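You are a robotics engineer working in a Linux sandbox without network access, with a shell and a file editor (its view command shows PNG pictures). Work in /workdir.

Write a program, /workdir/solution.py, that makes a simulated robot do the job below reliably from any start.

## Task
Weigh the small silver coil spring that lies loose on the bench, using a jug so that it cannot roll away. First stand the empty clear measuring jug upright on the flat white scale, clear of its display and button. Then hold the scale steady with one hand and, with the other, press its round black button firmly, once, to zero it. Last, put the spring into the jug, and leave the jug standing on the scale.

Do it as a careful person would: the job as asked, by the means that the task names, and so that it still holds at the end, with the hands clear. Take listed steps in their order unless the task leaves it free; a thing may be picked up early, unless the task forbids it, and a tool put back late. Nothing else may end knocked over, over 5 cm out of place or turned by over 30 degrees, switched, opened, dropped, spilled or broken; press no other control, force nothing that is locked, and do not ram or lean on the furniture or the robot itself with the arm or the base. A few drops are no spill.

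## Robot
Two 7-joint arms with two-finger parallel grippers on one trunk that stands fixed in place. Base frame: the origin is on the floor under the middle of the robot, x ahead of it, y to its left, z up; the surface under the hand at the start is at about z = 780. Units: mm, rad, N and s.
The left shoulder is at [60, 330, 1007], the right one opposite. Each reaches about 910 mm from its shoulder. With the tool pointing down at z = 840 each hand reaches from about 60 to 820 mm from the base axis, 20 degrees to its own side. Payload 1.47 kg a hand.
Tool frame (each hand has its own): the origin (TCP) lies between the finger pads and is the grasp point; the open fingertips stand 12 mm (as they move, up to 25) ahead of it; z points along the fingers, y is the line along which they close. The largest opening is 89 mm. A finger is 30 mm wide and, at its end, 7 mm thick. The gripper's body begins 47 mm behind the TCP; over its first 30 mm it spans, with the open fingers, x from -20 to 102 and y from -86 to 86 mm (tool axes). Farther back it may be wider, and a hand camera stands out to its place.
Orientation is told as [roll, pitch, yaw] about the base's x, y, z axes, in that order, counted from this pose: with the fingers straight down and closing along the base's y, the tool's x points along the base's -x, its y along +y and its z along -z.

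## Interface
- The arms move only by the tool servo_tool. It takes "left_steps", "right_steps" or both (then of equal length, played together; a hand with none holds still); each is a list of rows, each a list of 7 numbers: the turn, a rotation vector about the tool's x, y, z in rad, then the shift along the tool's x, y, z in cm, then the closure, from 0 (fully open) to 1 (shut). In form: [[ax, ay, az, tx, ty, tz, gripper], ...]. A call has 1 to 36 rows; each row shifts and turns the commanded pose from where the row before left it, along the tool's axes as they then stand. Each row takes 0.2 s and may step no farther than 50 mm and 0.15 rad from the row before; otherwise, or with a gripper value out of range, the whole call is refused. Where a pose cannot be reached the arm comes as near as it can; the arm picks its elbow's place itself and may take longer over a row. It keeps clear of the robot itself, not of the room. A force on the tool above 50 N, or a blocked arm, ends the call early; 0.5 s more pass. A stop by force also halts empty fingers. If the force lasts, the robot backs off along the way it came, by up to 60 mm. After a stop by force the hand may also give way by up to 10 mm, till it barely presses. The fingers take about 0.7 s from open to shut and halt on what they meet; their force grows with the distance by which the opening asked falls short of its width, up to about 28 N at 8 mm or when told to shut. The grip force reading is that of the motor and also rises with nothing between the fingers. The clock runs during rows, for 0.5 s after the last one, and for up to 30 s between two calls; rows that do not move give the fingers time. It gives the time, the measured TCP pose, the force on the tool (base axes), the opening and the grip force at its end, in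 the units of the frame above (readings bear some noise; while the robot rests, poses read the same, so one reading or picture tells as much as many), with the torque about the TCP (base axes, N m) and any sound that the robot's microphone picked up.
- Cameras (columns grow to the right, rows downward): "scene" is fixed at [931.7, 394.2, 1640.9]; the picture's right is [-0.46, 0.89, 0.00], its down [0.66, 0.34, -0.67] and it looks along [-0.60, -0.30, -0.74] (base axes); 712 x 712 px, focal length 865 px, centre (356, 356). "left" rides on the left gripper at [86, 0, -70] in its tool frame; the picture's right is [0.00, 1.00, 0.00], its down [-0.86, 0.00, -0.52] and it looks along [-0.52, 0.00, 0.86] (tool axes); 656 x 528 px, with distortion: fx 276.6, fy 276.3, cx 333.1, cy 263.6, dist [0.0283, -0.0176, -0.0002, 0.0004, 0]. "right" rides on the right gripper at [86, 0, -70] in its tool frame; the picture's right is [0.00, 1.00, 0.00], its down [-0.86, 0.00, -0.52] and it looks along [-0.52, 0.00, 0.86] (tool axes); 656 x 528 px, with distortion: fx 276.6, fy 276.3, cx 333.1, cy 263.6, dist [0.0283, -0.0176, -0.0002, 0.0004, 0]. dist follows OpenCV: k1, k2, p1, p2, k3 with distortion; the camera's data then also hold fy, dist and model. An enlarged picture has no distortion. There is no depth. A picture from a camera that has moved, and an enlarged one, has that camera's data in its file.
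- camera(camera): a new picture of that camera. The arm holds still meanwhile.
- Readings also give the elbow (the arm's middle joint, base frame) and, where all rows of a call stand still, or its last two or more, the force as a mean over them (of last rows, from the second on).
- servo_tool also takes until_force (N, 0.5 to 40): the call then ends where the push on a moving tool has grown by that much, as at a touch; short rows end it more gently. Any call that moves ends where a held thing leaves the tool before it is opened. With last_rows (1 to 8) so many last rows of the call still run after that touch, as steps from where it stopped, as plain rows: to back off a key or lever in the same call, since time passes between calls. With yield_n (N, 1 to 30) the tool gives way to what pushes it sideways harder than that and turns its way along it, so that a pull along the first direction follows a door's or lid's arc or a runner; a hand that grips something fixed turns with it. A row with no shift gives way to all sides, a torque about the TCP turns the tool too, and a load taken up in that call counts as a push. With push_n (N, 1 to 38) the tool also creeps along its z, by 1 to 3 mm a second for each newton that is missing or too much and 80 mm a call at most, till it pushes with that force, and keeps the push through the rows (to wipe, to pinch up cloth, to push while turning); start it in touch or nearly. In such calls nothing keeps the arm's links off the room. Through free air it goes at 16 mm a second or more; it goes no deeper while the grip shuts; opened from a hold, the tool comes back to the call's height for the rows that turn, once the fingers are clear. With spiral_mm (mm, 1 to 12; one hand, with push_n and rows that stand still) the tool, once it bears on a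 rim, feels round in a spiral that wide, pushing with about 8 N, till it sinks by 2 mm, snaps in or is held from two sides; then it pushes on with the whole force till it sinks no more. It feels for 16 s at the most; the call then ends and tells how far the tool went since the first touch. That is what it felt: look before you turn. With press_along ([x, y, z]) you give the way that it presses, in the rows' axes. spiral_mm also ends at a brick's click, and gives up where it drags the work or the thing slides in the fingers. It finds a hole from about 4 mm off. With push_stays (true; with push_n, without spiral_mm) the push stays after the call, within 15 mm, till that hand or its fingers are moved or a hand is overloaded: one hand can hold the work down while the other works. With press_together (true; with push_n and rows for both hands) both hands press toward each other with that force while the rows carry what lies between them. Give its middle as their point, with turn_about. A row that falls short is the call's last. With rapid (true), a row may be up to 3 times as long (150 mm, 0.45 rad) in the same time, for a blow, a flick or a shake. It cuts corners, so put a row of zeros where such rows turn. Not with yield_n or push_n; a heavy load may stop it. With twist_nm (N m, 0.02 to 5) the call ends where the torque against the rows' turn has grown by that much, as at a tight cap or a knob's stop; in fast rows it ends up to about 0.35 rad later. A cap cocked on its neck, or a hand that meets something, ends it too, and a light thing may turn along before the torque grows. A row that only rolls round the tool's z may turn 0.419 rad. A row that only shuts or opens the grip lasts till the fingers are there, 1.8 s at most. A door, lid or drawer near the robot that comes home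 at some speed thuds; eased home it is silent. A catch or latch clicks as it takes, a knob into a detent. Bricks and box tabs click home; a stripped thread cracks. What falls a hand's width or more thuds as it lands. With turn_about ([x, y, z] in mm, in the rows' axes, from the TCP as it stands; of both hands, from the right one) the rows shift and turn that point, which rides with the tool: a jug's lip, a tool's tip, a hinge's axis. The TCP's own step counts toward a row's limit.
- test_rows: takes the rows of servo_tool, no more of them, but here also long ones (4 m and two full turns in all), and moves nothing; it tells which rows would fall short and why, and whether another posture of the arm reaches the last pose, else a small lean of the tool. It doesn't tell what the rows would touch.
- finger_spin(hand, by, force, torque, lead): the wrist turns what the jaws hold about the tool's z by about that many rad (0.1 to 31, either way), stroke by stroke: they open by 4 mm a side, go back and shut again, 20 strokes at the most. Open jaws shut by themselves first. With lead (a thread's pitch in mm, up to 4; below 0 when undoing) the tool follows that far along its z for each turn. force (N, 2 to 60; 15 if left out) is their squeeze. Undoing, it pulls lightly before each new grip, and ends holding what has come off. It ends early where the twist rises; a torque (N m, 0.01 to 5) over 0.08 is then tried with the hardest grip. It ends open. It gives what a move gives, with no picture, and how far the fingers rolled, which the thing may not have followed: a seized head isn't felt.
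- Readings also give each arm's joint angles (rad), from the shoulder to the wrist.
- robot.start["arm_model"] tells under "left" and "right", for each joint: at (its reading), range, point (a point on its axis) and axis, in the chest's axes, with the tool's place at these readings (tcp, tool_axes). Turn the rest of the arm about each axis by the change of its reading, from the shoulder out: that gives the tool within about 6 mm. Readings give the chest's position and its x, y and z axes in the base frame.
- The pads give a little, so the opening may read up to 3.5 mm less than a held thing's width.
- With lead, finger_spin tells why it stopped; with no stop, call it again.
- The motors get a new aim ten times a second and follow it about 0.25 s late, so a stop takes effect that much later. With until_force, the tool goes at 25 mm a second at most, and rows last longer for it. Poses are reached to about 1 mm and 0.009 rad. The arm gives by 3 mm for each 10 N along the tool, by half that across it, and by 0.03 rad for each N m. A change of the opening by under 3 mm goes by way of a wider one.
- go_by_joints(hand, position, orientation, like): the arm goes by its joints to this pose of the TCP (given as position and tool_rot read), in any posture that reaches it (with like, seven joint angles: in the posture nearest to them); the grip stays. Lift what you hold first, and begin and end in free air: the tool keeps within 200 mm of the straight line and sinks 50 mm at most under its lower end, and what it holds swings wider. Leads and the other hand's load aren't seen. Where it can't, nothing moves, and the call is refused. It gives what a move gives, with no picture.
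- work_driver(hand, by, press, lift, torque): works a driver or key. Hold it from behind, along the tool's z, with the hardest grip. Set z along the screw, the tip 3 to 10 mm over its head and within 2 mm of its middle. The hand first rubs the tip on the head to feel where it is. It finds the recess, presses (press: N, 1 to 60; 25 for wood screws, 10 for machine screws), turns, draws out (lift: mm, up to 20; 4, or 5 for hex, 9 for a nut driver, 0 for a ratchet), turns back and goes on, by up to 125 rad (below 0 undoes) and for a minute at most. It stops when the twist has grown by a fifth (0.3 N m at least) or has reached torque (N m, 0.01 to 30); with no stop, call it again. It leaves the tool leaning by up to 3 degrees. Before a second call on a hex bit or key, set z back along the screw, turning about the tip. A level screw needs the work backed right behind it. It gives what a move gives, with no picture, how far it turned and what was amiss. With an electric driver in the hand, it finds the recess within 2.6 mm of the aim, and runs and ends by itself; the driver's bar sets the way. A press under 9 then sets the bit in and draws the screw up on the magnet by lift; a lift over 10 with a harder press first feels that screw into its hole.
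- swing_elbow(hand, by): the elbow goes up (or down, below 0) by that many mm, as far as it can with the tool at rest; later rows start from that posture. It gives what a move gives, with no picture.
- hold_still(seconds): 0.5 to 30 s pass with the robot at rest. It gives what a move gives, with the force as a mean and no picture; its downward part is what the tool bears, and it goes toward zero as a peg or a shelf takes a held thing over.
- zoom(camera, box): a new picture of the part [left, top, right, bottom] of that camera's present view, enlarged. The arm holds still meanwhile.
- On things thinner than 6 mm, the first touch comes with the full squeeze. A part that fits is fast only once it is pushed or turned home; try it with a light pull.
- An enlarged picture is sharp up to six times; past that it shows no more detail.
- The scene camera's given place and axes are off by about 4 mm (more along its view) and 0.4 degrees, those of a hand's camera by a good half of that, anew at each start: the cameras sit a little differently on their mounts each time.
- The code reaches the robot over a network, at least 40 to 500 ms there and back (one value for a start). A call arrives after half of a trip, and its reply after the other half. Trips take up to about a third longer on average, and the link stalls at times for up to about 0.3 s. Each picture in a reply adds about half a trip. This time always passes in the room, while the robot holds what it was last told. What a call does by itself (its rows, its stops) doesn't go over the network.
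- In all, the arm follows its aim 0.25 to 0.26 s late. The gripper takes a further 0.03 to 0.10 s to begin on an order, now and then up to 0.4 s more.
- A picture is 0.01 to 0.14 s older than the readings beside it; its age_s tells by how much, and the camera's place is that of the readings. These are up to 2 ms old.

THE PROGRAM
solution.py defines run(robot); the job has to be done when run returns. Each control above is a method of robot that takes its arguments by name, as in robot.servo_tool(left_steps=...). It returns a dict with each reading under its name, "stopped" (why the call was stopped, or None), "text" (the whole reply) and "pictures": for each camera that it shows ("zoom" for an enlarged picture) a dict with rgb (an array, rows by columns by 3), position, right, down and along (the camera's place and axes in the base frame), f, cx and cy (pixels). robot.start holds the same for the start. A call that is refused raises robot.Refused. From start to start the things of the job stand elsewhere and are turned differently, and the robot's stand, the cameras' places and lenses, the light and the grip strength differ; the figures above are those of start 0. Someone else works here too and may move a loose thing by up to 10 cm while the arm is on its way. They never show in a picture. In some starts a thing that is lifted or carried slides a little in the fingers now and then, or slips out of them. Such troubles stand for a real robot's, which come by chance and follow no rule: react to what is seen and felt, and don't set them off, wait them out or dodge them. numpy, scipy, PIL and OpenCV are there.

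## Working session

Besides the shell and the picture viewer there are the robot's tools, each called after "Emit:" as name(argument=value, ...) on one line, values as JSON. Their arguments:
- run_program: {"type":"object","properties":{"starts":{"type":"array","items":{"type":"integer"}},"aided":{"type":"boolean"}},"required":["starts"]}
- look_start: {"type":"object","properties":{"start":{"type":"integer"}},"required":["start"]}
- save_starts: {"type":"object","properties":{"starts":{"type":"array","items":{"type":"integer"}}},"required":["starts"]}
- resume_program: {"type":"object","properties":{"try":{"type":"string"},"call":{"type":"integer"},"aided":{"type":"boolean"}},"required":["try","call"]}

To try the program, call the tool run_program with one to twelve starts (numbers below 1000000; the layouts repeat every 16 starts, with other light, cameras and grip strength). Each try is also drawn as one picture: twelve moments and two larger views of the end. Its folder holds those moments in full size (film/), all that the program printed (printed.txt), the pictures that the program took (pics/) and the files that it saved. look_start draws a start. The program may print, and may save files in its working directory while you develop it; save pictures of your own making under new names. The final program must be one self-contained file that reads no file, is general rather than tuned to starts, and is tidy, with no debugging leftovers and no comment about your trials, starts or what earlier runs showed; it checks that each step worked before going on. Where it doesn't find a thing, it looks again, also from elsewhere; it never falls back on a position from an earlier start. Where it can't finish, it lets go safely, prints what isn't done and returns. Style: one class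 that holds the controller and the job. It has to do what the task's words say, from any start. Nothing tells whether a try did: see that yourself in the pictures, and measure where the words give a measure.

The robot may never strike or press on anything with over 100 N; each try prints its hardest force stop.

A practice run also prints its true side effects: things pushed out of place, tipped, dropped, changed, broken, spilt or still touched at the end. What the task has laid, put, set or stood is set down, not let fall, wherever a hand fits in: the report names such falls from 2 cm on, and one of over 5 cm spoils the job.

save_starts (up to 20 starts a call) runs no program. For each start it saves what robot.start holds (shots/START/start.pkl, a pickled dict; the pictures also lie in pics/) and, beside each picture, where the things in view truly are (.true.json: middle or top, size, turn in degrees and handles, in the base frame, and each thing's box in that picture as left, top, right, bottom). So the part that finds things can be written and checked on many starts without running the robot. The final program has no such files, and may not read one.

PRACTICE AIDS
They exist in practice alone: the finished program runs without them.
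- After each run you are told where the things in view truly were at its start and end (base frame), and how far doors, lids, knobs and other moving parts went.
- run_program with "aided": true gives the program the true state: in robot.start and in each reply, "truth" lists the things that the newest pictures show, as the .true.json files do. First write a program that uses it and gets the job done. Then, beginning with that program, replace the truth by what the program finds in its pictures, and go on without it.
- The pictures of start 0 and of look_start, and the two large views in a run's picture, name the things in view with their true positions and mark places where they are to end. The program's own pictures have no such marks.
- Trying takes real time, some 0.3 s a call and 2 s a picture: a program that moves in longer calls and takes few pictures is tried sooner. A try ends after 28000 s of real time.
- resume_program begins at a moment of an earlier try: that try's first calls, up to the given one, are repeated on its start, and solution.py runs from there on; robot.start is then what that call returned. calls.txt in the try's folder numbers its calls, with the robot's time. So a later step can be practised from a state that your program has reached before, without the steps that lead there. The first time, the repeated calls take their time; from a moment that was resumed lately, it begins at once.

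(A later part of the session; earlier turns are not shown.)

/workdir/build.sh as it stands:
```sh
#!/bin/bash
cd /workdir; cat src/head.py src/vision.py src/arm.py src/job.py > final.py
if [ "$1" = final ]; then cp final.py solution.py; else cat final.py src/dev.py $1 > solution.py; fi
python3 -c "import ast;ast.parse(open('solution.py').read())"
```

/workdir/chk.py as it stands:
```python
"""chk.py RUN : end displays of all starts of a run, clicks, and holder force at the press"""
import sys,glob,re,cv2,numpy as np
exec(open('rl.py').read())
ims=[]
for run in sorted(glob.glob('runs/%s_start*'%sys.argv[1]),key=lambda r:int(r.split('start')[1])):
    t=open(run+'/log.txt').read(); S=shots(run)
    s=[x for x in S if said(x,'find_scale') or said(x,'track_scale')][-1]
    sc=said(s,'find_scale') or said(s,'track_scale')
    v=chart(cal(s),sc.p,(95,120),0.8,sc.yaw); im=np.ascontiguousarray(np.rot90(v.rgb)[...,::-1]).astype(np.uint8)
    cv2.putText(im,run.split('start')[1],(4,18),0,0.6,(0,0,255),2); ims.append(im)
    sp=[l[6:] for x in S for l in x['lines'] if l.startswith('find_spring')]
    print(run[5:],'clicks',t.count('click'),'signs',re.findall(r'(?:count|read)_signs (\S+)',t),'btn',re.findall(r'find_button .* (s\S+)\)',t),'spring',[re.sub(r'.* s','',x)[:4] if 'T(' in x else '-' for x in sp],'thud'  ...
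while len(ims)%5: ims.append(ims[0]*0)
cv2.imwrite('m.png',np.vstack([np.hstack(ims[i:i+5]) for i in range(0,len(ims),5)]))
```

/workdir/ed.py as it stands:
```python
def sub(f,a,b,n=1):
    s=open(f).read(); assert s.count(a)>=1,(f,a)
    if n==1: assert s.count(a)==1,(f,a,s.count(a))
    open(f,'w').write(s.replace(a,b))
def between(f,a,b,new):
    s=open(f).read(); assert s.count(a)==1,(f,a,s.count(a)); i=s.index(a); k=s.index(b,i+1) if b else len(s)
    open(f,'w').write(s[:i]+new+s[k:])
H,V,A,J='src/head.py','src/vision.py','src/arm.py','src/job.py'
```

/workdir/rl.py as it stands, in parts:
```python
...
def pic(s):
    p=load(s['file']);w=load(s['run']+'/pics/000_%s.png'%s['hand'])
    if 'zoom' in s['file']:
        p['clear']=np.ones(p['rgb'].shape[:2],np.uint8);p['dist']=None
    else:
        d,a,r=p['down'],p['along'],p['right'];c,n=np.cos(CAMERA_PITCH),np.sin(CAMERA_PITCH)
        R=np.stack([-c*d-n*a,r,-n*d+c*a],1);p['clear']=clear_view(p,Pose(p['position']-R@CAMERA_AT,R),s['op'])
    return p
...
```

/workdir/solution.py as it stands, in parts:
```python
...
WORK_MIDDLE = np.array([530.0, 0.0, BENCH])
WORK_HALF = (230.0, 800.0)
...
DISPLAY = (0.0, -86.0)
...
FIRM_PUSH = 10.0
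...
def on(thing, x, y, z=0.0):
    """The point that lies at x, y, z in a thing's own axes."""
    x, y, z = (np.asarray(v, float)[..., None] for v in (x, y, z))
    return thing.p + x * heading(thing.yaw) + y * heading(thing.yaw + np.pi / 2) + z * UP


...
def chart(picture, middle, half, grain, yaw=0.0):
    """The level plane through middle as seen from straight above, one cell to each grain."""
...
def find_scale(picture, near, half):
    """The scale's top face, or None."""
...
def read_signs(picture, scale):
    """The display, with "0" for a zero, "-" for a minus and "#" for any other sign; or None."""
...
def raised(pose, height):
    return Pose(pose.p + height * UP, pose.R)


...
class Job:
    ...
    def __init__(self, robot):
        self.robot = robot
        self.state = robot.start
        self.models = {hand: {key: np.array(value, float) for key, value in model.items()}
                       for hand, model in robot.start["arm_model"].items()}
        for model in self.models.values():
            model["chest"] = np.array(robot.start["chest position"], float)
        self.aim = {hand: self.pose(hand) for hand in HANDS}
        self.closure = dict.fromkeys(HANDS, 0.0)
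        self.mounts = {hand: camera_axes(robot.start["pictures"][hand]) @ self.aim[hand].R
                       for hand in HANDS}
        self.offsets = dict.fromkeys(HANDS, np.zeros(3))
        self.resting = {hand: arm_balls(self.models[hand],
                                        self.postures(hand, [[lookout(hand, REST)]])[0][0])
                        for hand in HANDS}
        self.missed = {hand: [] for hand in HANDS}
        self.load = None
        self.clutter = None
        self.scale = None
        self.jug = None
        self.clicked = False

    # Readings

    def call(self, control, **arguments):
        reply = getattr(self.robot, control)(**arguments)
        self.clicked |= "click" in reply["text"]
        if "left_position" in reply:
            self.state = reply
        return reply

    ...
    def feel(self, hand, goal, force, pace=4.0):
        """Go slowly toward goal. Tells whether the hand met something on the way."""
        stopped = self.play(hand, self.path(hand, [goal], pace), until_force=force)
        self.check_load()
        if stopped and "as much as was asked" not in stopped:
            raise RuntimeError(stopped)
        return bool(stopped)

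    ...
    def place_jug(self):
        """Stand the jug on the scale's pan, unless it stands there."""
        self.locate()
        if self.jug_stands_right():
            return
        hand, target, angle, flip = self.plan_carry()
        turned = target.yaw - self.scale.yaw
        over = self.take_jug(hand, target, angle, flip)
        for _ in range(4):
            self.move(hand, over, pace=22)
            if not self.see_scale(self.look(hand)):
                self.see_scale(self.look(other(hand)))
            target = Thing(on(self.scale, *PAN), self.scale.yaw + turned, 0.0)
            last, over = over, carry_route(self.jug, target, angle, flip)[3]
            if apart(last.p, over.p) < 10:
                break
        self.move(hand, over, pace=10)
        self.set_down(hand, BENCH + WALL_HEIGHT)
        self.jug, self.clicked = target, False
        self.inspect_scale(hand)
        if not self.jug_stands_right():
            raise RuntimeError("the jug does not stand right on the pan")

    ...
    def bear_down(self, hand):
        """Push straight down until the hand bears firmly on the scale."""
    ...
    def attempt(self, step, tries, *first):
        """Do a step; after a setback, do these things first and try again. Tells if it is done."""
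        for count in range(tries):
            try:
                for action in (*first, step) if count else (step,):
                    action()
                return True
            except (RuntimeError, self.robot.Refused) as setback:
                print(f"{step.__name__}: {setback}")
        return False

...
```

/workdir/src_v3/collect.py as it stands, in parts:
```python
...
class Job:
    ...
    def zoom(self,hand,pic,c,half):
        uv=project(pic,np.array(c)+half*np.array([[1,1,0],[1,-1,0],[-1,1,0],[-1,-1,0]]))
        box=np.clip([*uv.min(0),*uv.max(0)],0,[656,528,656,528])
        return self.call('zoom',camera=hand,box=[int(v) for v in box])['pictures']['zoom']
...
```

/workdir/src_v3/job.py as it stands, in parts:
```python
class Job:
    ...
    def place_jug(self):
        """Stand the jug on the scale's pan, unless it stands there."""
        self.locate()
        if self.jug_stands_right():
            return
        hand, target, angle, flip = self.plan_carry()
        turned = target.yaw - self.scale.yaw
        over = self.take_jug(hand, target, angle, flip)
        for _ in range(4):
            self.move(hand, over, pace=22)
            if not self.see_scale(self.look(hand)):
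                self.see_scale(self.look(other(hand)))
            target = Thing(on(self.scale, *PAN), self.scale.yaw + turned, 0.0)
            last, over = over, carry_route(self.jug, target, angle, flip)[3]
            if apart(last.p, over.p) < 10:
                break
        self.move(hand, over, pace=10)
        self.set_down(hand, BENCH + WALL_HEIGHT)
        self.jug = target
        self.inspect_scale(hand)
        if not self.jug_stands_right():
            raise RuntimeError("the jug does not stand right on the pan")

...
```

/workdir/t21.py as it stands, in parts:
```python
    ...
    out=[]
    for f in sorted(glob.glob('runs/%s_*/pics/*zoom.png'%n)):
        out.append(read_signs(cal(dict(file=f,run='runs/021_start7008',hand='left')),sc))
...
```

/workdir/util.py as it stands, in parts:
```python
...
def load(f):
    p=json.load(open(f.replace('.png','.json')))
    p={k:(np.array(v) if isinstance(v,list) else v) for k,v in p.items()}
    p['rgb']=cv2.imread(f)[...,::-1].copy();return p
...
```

Emit:
run_program(starts=[67,83,99,115,68,72,73,76], aided=true)

```text
start 67: the program ran to its end; ended at 153 s after 93 calls; force stops 0; side effects: none; picture: runs/031_start67/film.png
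truly, at the start (base frame, mm): measuring jug middle [489.0, 197.0, 852.0], turned -136.0 degrees; parts scale pan top [548.0, -171.0, 798.0], turned -82.0 degrees; parts scale middle [530.0, -173.0, 789.0], turned -82.0 degrees; parts scale tare button middle [453.0, -240.0, 799.0], slid to -0.0 (shut 0.0, open 2.0); coil spring middle [487.0, -402.0, 791.0], turned -165.0 degrees
truly, at the end (base frame, mm): measuring jug middle [547.0, -155.0, 870.0], turned 97.0 degrees; parts scale pan top [548.0, -171.0, 798.0], turned -82.0 degrees; parts scale middle [530.0, -173.0, 789.0], turned -82.0 degrees; parts scale tare button middle [453.0, -240.0, 799.0], slid to -0.0 (shut 0.0, open 2.0); coil spring middle [551.0, -158.0, 813.0], turned -144.0 degrees; thread tape spool middle [500.0, -493.0, 787.0], turned -90.0 degrees
truly, parts that move: parts scale tare button slides from 0 (shut) to 2 (open) mm: -0 at the start, -0 to 2 on the way, -0 at the end; inner red case latch turns from 0 (shut) to 110 (open) degrees: 0 at the start, 0 to 0 on the way, 0 at the end; carton end flap turns from -70 (shut) to 40 (open) degrees: -0.1 at the start, -0.1 to -0.1 on the way, -0.1 at the end; carton bottom flap turns from -100 (shut) to 30 (open) degrees: 0.1 at the start, 0.1 to 0.1 on the way, 0.1 at the end; carton top flap turns from -60 (shut) to 65 (open) degrees: 0 at the start, 0 to 0 on the way, 0 at the end; bit case latch turns from 0 (shut) to 100 (open) degrees: -0 at the start, -0 to -0 on the way, -0 at the end; bit case lid turns from 0 (shut) to 100 (open) degrees: -0 at the start, -0 to -0 on the way, -0 at the end
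Done.

start 83: the program ran to its end; ended at 152 s after 100 calls; force stops 0; side effects: none; picture: runs/031_start83/film.png
truly, at the start (base frame, mm): measuring jug middle [489.0, 197.0, 852.0], turned -136.0 degrees; parts scale pan top [548.0, -171.0, 798.0], turned -82.0 degrees; parts scale middle [530.0, -173.0, 789.0], turned -82.0 degrees; parts scale tare button middle [453.0, -240.0, 799.0], slid to -0.0 (shut 0.0, open 2.0); coil spring middle [487.0, -402.0, 791.0], turned -165.0 degrees
truly, at the end (base frame, mm): measuring jug middle [545.0, -156.0, 870.0], turned 97.0 degrees; parts scale pan top [548.0, -171.0, 798.0], turned -82.0 degrees; parts scale middle [530.0, -173.0, 789.0], turned -82.0 degrees; parts scale tare button middle [453.0, -240.0, 799.0], slid to -0.0 (shut 0.0, open 2.0); coil spring middle [547.0, -171.0, 813.0], turned -147.0 degrees; thread tape spool middle [500.0, -493.0, 787.0], turned -90.0 degrees
truly, parts that move: parts scale tare button slides from 0 (shut) to 2 (open) mm: -0 at the start, -0 to 2 on the way, -0 at the end; inner red case latch turns from 0 (shut) to 110 (open) degrees: 0 at the start, 0 to 0 on the way, 0 at the end; red case lid turns from 0 (shut) to 100 (open) degrees: -0 at the start, -0 to -0 on the way, -0 at the end; carton end flap turns from -70 (shut) to 40 (open) degrees: -0.1 at the start, -0.1 to -0.1 on the way, -0.1 at the end; carton bottom flap turns from -100 (shut) to 30 (open) degrees: 0.1 at the start, 0.1 to 0.1 on the way, 0.1 at the end; carton top flap turns from -60 (shut) to 65 (open) degrees: 0 at the start, 0 to 0 on the way, 0 at the end; outer red case latch turns from 0 (shut) to 110 (open) degrees: 0 at the start, 0 to 0 on the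 way, 0 at the end; bit case latch turns from 0 (shut) to 100 (open) degrees: -0 at the start, -0 to -0 on the way, -0 at the end
Done.

start 99: the program ran to its end; ended at 160 s after 100 calls; force stops 0; side effects: none; picture: runs/031_start99/film.png
truly, at the start (base frame, mm): measuring jug middle [489.0, 197.0, 852.0], turned -136.0 degrees; parts scale pan top [548.0, -171.0, 798.0], turned -82.0 degrees; parts scale middle [530.0, -173.0, 789.0], turned -82.0 degrees; parts scale tare button middle [453.0, -240.0, 799.0], slid to -0.0 (shut 0.0, open 2.0); coil spring middle [487.0, -402.0, 791.0], turned -165.0 degrees
truly, at the end (base frame, mm): measuring jug middle [547.0, -154.0, 870.0], turned 98.0 degrees; parts scale pan top [548.0, -171.0, 798.0], turned -82.0 degrees; parts scale middle [530.0, -173.0, 789.0], turned -82.0 degrees; parts scale tare button middle [453.0, -240.0, 799.0], slid to -0.0 (shut 0.0, open 2.0); coil spring middle [546.0, -157.0, 813.0], turned -142.0 degrees; thread tape spool middle [500.0, -493.0, 787.0], turned -90.0 degrees
truly, parts that move: parts scale tare button slides from 0 (shut) to 2 (open) mm: -0 at the start, -0 to 2 on the way, -0 at the end; inner red case latch turns from 0 (shut) to 110 (open) degrees: 0 at the start, 0 to 0 on the way, 0 at the end; red case lid turns from 0 (shut) to 100 (open) degrees: -0 at the start, -0 to -0 on the way, -0 at the end; carton end flap turns from -70 (shut) to 40 (open) degrees: -0.1 at the start, -0.1 to -0.1 on the way, -0.1 at the end; carton top flap turns from -60 (shut) to 65 (open) degrees: 0 at the start, 0 to 0 on the way, 0 at the end; outer red case latch turns from 0 (shut) to 110 (open) degrees: 0 at the start, 0 to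 0 on the way, 0 at the end; bit case latch turns from 0 (shut) to 100 (open) degrees: -0 at the start, -0 to -0 on the way, -0 at the end; bit case lid turns from 0 (shut) to 100 (open) degrees: -0 at the start, -0 to -0 on the way, -0 at the end
Done.

start 115: the program ran to its end; ended at 146 s after 95 calls; force stops 0; side effects: none; picture: runs/031_start115/film.png
truly, at the start (base frame, mm): measuring jug middle [489.0, 197.0, 852.0], turned -136.0 degrees; parts scale pan top [548.0, -171.0, 798.0], turned -82.0 degrees; parts scale middle [530.0, -173.0, 789.0], turned -82.0 degrees; parts scale tare button middle [453.0, -240.0, 799.0], slid to -0.0 (shut 0.0, open 2.0); coil spring middle [487.0, -402.0, 791.0], turned -165.0 degrees
truly, at the end (base frame, mm): measuring jug middle [545.0, -155.0, 870.0], turned 98.0 degrees; parts scale pan top [548.0, -171.0, 798.0], turned -82.0 degrees; parts scale middle [530.0, -173.0, 789.0], turned -82.0 degrees; parts scale tare button middle [453.0, -240.0, 799.0], slid to -0.0 (shut 0.0, open 2.0); coil spring middle [568.0, -196.0, 813.0], turned -146.0 degrees; thread tape spool middle [500.0, -493.0, 787.0], turned -90.0 degrees
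truly, parts that move: parts scale tare button slides from 0 (shut) to 2 (open) mm: -0 at the start, -0 to 2 on the way, -0 at the end; inner red case latch turns from 0 (shut) to 110 (open) degrees: 0 at the start, 0 to 0 on the way, 0 at the end; bit case latch turns from 0 (shut) to 100 (open) degrees: -0 at the start, -0 to -0 on the way, -0 at the end; bit case lid turns from 0 (shut) to 100 (open) degrees: -0 at the start, -0 to -0 on the way, -0 at the end
Done.

start 68: the program ran to its end; ended at 139 s after 91 calls; force stops 0; side effects: none; picture: runs/031_start68/film.png
truly, at the start (base frame, mm): measuring jug middle [532.0, 490.0, 852.0], turned 17.0 degrees; parts scale pan top [492.0, 116.0, 798.0], turned -80.0 degrees; parts scale middle [474.0, 113.0, 789.0], turned -80.0 degrees; parts scale tare button middle [399.0, 44.0, 799.0], slid to -0.0 (shut 0.0, open 2.0); coil spring middle [420.0, -59.0, 791.0], turned -129.0 degrees
truly, at the end (base frame, mm): measuring jug middle [508.0, 112.0, 870.0], turned -21.0 degrees; parts scale pan top [492.0, 116.0, 798.0], turned -80.0 degrees; parts scale middle [474.0, 113.0, 789.0], turned -80.0 degrees; parts scale tare button middle [399.0, 44.0, 799.0], slid to -0.0 (shut 0.0, open 2.0); coil spring middle [494.0, 118.0, 813.0], turned -87.0 degrees; thread tape spool middle [500.0, -228.0, 787.0], turned -90.0 degrees
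truly, parts that move: parts scale tare button slides from 0 (shut) to 2 (open) mm: -0 at the start, -0 to 2 on the way, -0 at the end; inner red case latch turns from 0 (shut) to 110 (open) degrees: 0 at the start, 0 to 0 on the way, 0 at the end; outer red case latch turns from 0 (shut) to 110 (open) degrees: 0 at the start, 0 to 0 on the way, 0 at the end; red case lid turns from 0 (shut) to 100 (open) degrees: -0 at the start, -0 to -0 on the way, -0 at the end
Done.

start 72: the program ran to its end; ended at 183 s after 98 calls; force stops 0; side effects: none; picture: runs/031_start72/film.png
truly, at the start (base frame, mm): measuring jug middle [592.0, 261.0, 852.0], turned -83.0 degrees; parts scale pan top [509.0, -47.0, 798.0], turned -112.0 degrees; parts scale middle [492.0, -40.0, 789.0], turned -112.0 degrees; parts scale tare button middle [392.0, -58.0, 799.0], slid to -0.0 (shut 0.0, open 2.0); coil spring middle [392.0, -275.0, 791.0], turned 19.0 degrees
truly, at the end (base frame, mm): measuring jug middle [504.0, -62.0, 870.0], turned -111.0 degrees; parts scale pan top [509.0, -47.0, 798.0], turned -112.0 degrees; parts scale middle [492.0, -40.0, 789.0], turned -112.0 degrees; parts scale tare button middle [392.0, -58.0, 799.0], slid to -0.0 (shut 0.0, open 2.0); coil spring middle [513.0, -47.0, 813.0], turned 24.0 degrees; thread tape spool middle [461.0, -270.0, 787.0], turned -90.0 degrees
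truly, parts that move: parts scale tare button slides from 0 (shut) to 2 (open) mm: -0 at the start, -0 to 2 on the way, -0 at the end; inner red case latch turns from 0 (shut) to 110 (open) degrees: 0 at the start, 0 to 0 on the way, 0 at the end; carton end flap turns from -70 (shut) to 40 (open) degrees: -0.1 at the start, -0.1 to -0.1 on the way, -0.1 at the end; carton top flap turns from -60 (shut) to 65 (open) degrees: 0 at the start, 0 to 0 on the way, 0 at the end; red case lid turns from 0 (shut) to 100 (open) degrees: -0 at the start, -0 to -0 on the way, -0 at the end; bit case latch turns from 0 (shut) to 100 (open) degrees: -0 at the start, -0 to -0 on the way, -0 at the end; bit case lid turns from 0 (shut) to 100 (open) degrees: -0 at the start, -0 to -0 on the way, -0 at the end
Done.

start 73: the program ran to its end; ended at 178 s after 100 calls; force stops 0; side effects: none; picture: runs/031_start73/film.png
truly, at the start (base frame, mm): measuring jug middle [551.0, 475.0, 852.0], turned -107.0 degrees; parts scale pan top [616.0, 74.0, 798.0], turned -32.0 degrees; parts scale middle [606.0, 59.0, 789.0], turned -32.0 degrees; parts scale tare button middle [606.0, -43.0, 799.0], slid to -0.0 (shut 0.0, open 2.0); coil spring middle [471.0, -129.0, 791.0], turned -159.0 degrees; thread tape spool middle [500.0, -259.0, 787.0], turned -90.0 degrees
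truly, at the end (base frame, mm): measuring jug middle [603.0, 79.0, 870.0], turned 151.0 degrees; parts scale pan top [616.0, 74.0, 798.0], turned -33.0 degrees; parts scale middle [606.0, 59.0, 789.0], turned -33.0 degrees; parts scale tare button middle [606.0, -43.0, 799.0], slid to -0.0 (shut 0.0, open 2.0); coil spring middle [647.0, 57.0, 813.0], turned -117.0 degrees; thread tape spool middle [500.0, -259.0, 787.0], turned -90.0 degrees
truly, parts that move: parts scale tare button slides from 0 (shut) to 2 (open) mm: -0 at the start, -0 to 2 on the way, -0 at the end; bit case latch turns from 0 (shut) to 100 (open) degrees: -0 at the start, -0 to -0 on the way, -0 at the end; bit case lid turns from 0 (shut) to 100 (open) degrees: -0 at the start, -0 to -0 on the way, -0 at the end; inner red case latch turns from 0 (shut) to 110 (open) degrees: 0 at the start, 0 to 0 on the way, 0 at the end; red case lid turns from 0 (shut) to 100 (open) degrees: -0 at the start, -0 to -0 on the way, -0 at the end; carton end flap turns from -70 (shut) to 40 (open) degrees: -0.1 at the start, -0.1 to -0.1 on the way, -0.1 at the end; carton bottom flap turns from -100 (shut) to 30 (open) degrees: 0.1 at the start, 0.1 to 0.1 on the way, 0.1 at the end; carton top flap turns from -60 (shut) to 65 (open) degrees: 0 at the start, 0 to 0 on the way, 0 at the end
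Done.

start 76: the program ran to its end; ended at 148 s after 97 calls; force stops 0; side effects: none; picture: runs/031_start76/film.png
truly, at the start (base frame, mm): measuring jug middle [607.0, 457.0, 852.0], turned -110.0 degrees; parts scale pan top [519.0, 192.0, 798.0], turned 174.0 degrees; parts scale middle [521.0, 210.0, 789.0], turned 174.0 degrees; parts scale tare button middle [476.0, 301.0, 799.0], slid to -0.0 (shut 0.0, open 2.0); coil spring middle [429.0, -43.0, 791.0], turned -125.0 degrees
truly, at the end (base frame, mm): measuring jug middle [509.0, 189.0, 870.0], turned -170.0 degrees; parts scale pan top [519.0, 192.0, 798.0], turned 174.0 degrees; parts scale middle [521.0, 210.0, 789.0], turned 174.0 degrees; parts scale tare button middle [476.0, 301.0, 799.0], slid to -0.0 (shut 0.0, open 2.0); coil spring middle [525.0, 192.0, 813.0], turned -82.0 degrees; thread tape spool middle [550.0, -190.0, 787.0], turned -90.0 degrees
truly, parts that move: parts scale tare button slides from 0 (shut) to 2 (open) mm: -0 at the start, -0 to 2 on the way, -0 at the end; inner red case latch turns from 0 (shut) to 110 (open) degrees: 0 at the start, 0 to 0 on the way, 0 at the end; outer red case latch turns from 0 (shut) to 110 (open) degrees: 0 at the start, 0 to 0 on the way, 0 at the end; red case lid turns from 0 (shut) to 100 (open) degrees: -0 at the start, -0 to -0 on the way, -0 at the end
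Done.
```

```bash
cd /workdir && python3 chk.py 031
```

```text
031_start67 clicks 1 signs ['0#'] btn ['s1.14'] spring ['0.52', '0.66', '0.41', '0.46']  cal [0.7 0.8]
031_start68 clicks 1 signs ['0#'] btn ['s1.07'] spring ['0.67', '0.67', '0.37', '0.61']  cal [0.8 0.8]
031_start72 clicks 1 signs ['0#'] btn ['s1.11'] spring ['0.63', '0.56', '0.52', '0.57']  cal [0.5 0.7]
031_start73 clicks 1 signs ['0#'] btn ['s1.10'] spring ['0.72', '0.69', '0.37', '0.65'] thud cal [0.8 0.6]
031_start76 clicks 1 signs ['0#'] btn ['s1.18'] spring ['0.68', '0.68', '0.43', '0.60']  cal [0.9 0.9]
031_start83 clicks 1 signs ['0#'] btn ['s1.16'] spring ['0.57', '0.65', '0.39', '0.52']  cal [0.6 0.8]
031_start99 clicks 1 signs ['0#'] btn ['s1.12'] spring ['0.52', '0.67', '0.45', '0.45']  cal [0.6 0.7]
031_start115 clicks 1 signs ['0#'] btn ['s1.11'] spring ['0.53', '0.65', '0.41', '0.49'] thud cal [0.7 0.9]
```

Emit:
resume_program(try="028_start67", call=4, aided=true)

```text
start 67: the program ran to its end; ended at 207 s after 128 calls; force stops 0; side effects: none; picture: runs/032_start67/film.png
truly, at the start (base frame, mm): measuring jug middle [489.0, 197.0, 852.0], turned -136.0 degrees; parts scale pan top [548.0, -171.0, 798.0], turned -82.0 degrees; parts scale middle [530.0, -173.0, 789.0], turned -82.0 degrees; parts scale tare button middle [453.0, -240.0, 799.0], slid to -0.0 (shut 0.0, open 2.0); coil spring middle [487.0, -402.0, 791.0], turned -165.0 degrees
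truly, at the end (base frame, mm): measuring jug middle [547.0, -156.0, 870.0], turned 95.0 degrees; parts scale pan top [548.0, -171.0, 798.0], turned -82.0 degrees; parts scale middle [530.0, -173.0, 789.0], turned -82.0 degrees; parts scale tare button middle [453.0, -240.0, 799.0], slid to -0.0 (shut 0.0, open 2.0); coil spring middle [554.0, -169.0, 813.0], turned -145.0 degrees; thread tape spool middle [500.0, -493.0, 787.0], turned -90.0 degrees
truly, parts that move: parts scale tare button slides from 0 (shut) to 2 (open) mm: -0 at the start, -0 to 2 on the way, -0 at the end; bit case latch turns from 0 (shut) to 100 (open) degrees: -0 at the start, -0 to -0 on the way, -0 at the end; bit case lid turns from 0 (shut) to 100 (open) degrees: -0 at the start, -0 to -0 on the way, -0 at the end; inner red case latch turns from 0 (shut) to 110 (open) degrees: 0 at the start, 0 to 0 on the way, 0 at the end; red case lid turns from 0 (shut) to 100 (open) degrees: -0 at the start, -0 to -0 on the way, -0 at the end; carton end flap turns from -70 (shut) to 40 (open) degrees: -0.1 at the start, -0.1 to -0.1 on the way, -0.1 at the end; carton bottom flap turns from -100 (shut) to 30 (open) degrees: 0.1 at the start, 0.1 to 0.1 on the way, 0.1 at the end; carton top flap turns from -60 (shut) to 65 (open) degrees: 0 at the start, 0 to 0 on the way, 0 at the end
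place_jug: the jug has slid down in the fingers
Done.
```

View /workdir/m.png

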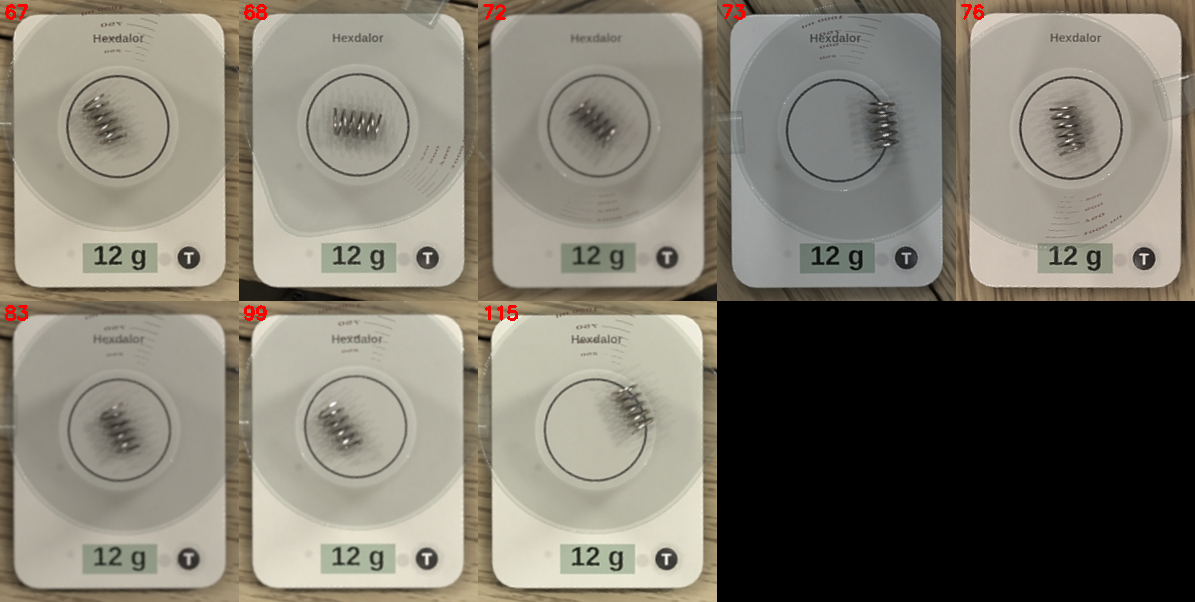

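```bash
cd /workdir && cp solution.py good_031.py && ./build.sh final && python3 lint.py 2>&1 | tail; awk 'length>100' solution.py | wc -l; wc -l solution.py; grep -n "^ *#" solution.py | cut -c1-130; grep -n "open(\|import\|print(" solution.py; sed -n '/# Step two/,/# Step three/p' solution.py; python3 -m pyflakes solution.py 2>&1 | head
```

```text
undefined move pace
unused local swing None
0
1427 solution.py
17:# Moving: the height that clears the jug, how far aside an idle hand rests, and steps per call
18:# and per planned leg.
24:# The part of the bench within the arms' reach, and the map of the clutter round it.
31:# The hand, in its tool frame.
40:# The outline of an open fingertip, in the hand camera's axes (right, down, along).
44:# The things. The scale's own x runs across it and its y from the display to the far end.
61:# How the jug is taken by its wall and carried, and how hard the scale is held and pressed.
70:# What a find must score to be believed (a match), or to confirm what is expected (a trace).
77:# The display as read_signs gives it: a zero and the unit, or two digits and the unit.
87:# Geometry
185:# Seeing
502:# Arms, hands and their room
612:# Poses and routes
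739:    # Readings
777:    # Motion
929:    # Planning
1069:    # Finding things
1224:    # Step one: the jug
1272:    # Step two: the button
1331:    # Step three: the spring
1393:    # The whole job
5:from collections import namedtuple
6:from itertools import product
8:import cv2
9:import numpy as np
10:from scipy import ndimage, optimize
11:from scipy.spatial.transform import Rotation
1408:                print(f"{step.__name__}: {setback}")
1423:        print("Not done: " + "; ".join(undone) if undone else "Done.")
    # Step two: the button

    def zero_scale(self):
        """Hold the scale with one hand and press its button with the other, never twice."""
        if not self.clicked:
            holder, hold, press = self.plan_zeroing(self.jug)
            presser = other(holder)
            for hand in HANDS:
                self.set_opening(hand, 0)
            self.hold_scale(holder, hold)
            self.press_button(presser, press)
            self.move(presser, backed(self.aim[presser], 140), press[0], pace=25)
            self.rest(presser)
            self.move(holder, backed(self.aim[holder], 140), hold[0], pace=25)
        signs = self.read_display(ZERO_SIGNS)
        if signs != ZERO_SIGNS and (signs or not self.clicked):
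            raise RuntimeError("the display does not show zero")

    def hold_scale(self, hand, route):
        """Set the fingertips on the scale's edge and bear down on it."""
        planned = self.scale
        self.travel(hand, route[0])
        self.check_scale(hand, 18)
        for goal in (route[1], backed(route[2], 90)):
            self.move(hand, goal, pace=20)
            self.check_scale(hand, 14)
        touch = Pose(on(self.scale, *within(planned, route[2].p)), route[2].R)
        self.move(hand, raised(touch, 17), pace=12)
        if not self.feel(hand, raised(touch, -8), 3.0) or self.pose(hand).p[2] > touch.p[2] + 11:
            raise RuntimeError("the holding hand did not meet the scale's edge")
        self.bear_down(hand)

    def bear_down(self, hand):
        """Push straight down until the hand bears firmly on the scale."""
        for _ in range(9):
            missing = FIRM_PUSH - self.force(hand)[2]
            if missing < 2.5:
                return
            goal = raised(self.aim[hand], -min(missing / 3, 2.5))
            self.play(hand, [goal] * 3)
            self.aim[hand] = goal
        raise RuntimeError(f"the {hand} hand finds no firm support")

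    def press_button(self, hand, route):
        """Press firmly and let go; then keep still, for the scale takes its zero a moment later."""
        self.swing(hand, route[0])
        self.move(hand, route[1], backed(route[2], 70), pace=20)
        expected = at_level(on(self.scale, *BUTTON), BUTTON_TOP)
        button = find_button(self.look(hand, expected, 45), expected, 18)
        if button.score < BUTTON_MATCH:
            raise RuntimeError("the button is not where it was")
        touch = touching(button.p, route[2].R)
        self.move(hand, backed(raised(touch, 9), 25), raised(touch, 9), pace=10)
        self.bear_down(other(hand))
        self.feel(hand, raised(touch, -5), 2 * FIRM_PUSH, pace=2)
        self.bear_down(hand)
        self.move(hand, raised(touch, 12), pace=5)
        self.call("hold_still", seconds=2.5)

    # Step three: the spring
python3.13: No module named pyflakes
```

```bash
cd /workdir && python3 - <<'EOF'
from ed import *
sub(J,'''        self.clicked = False

    # Readings''','''        self.clicks = 0
        self.pressed = False

    # Readings''')
sub(J,'''        self.clicked |= "click" in reply["text"]
''','''        self.clicks += "click" in reply["text"]
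''')
sub(J,'''        self.jug, self.clicked = target, False
''','''        self.jug = target
''')
sub(J,'''        if not self.clicked:
''','''        if not self.pressed:
''')
sub(J,'(signs or not self.clicked)','(signs or not self.pressed)')
sub(J,'''        self.feel(hand, raised(touch, -5), 2 * FIRM_PUSH, pace=2)
        self.bear_down(hand)
''','''        clicks = self.clicks
        try:
            self.feel(hand, raised(touch, -5), 2 * FIRM_PUSH, pace=2)
            self.bear_down(hand)
        finally:
            self.pressed = self.clicks > clicks
''')
sub(J,'except (RuntimeError, self.robot.Refused) as setback','except (RuntimeError, ValueError, self.robot.Refused) as setback')
sub(H,'''# How the jug is taken by its wall and carried, and how hard the scale is held and pressed.
''','''# How the jug is taken by its wall and carried, and how hard the scale is held and pressed.
''')
EOF
./build.sh final; grep -n "clicked" solution.py; python3 lint.py; awk 'length>100' solution.py | wc -l; md5sum solution.py
cat > fin.py <<'EOF'
"""fin.py RUN : for the clean build: display after zeroing and the last overhead view of each start"""
import sys,glob,cv2,numpy as np
exec(open('rl.py').read())
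ims=[]
for run in sorted(glob.glob('runs/%s_start*'%sys.argv[1]),key=lambda r:int(r.split('start')[1])):
    fs=sorted(glob.glob(run+'/pics/*zoom.png')); sc=None; seq=[]; last=None; zero=None
    for f in fs:
        p=load(f); p['clear']=np.ones(p['rgb'].shape[:2],np.uint8); p['dist']=None
        if abs(p['along'][2]+1)>0.05 or p['position'][2]<1100: continue
        s=find_scale(p,WORK_MIDDLE,WORK_HALF) if p['f']<900 else None
        if s:
            r=read_signs(p,s); seq.append(r); last=(p,s)
            if r=='0#' and zero is None: zero=(p,s)
    v=chart(last[0],last[1].p,(95,120),0.8,last[1].yaw); im=np.ascontiguousarray(np.rot90(v.rgb)[...,::-1]).astype(np.uint8)
    if zero:
        z=np.rot90(chart(zero[0],on(zero[1],*DISPLAY),(34,14),0.8,zero[1].yaw).rgb)[...,::-1]; im[:z.shape[0],-z.shape[1]:]=z
    cv2.putText(im,run.split('start')[1],(4,18),0,0.6,(0,0,255),2); ims.append(im)
    print(run[5:],seq,'hold_still',open(run+'/calls.txt').read().count('hold_still'))
while len(ims)%6: ims.append(ims[0]*0)
cv2.imwrite('m.png',np.vstack([np.hstack(ims[i:i+6]) for i in range(0,len(ims),6)]))
EOF
```

```text
undefined move pace
unused local swing None
0
eed370de8e9002c0d286d98aaee0450e  solution.py
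```

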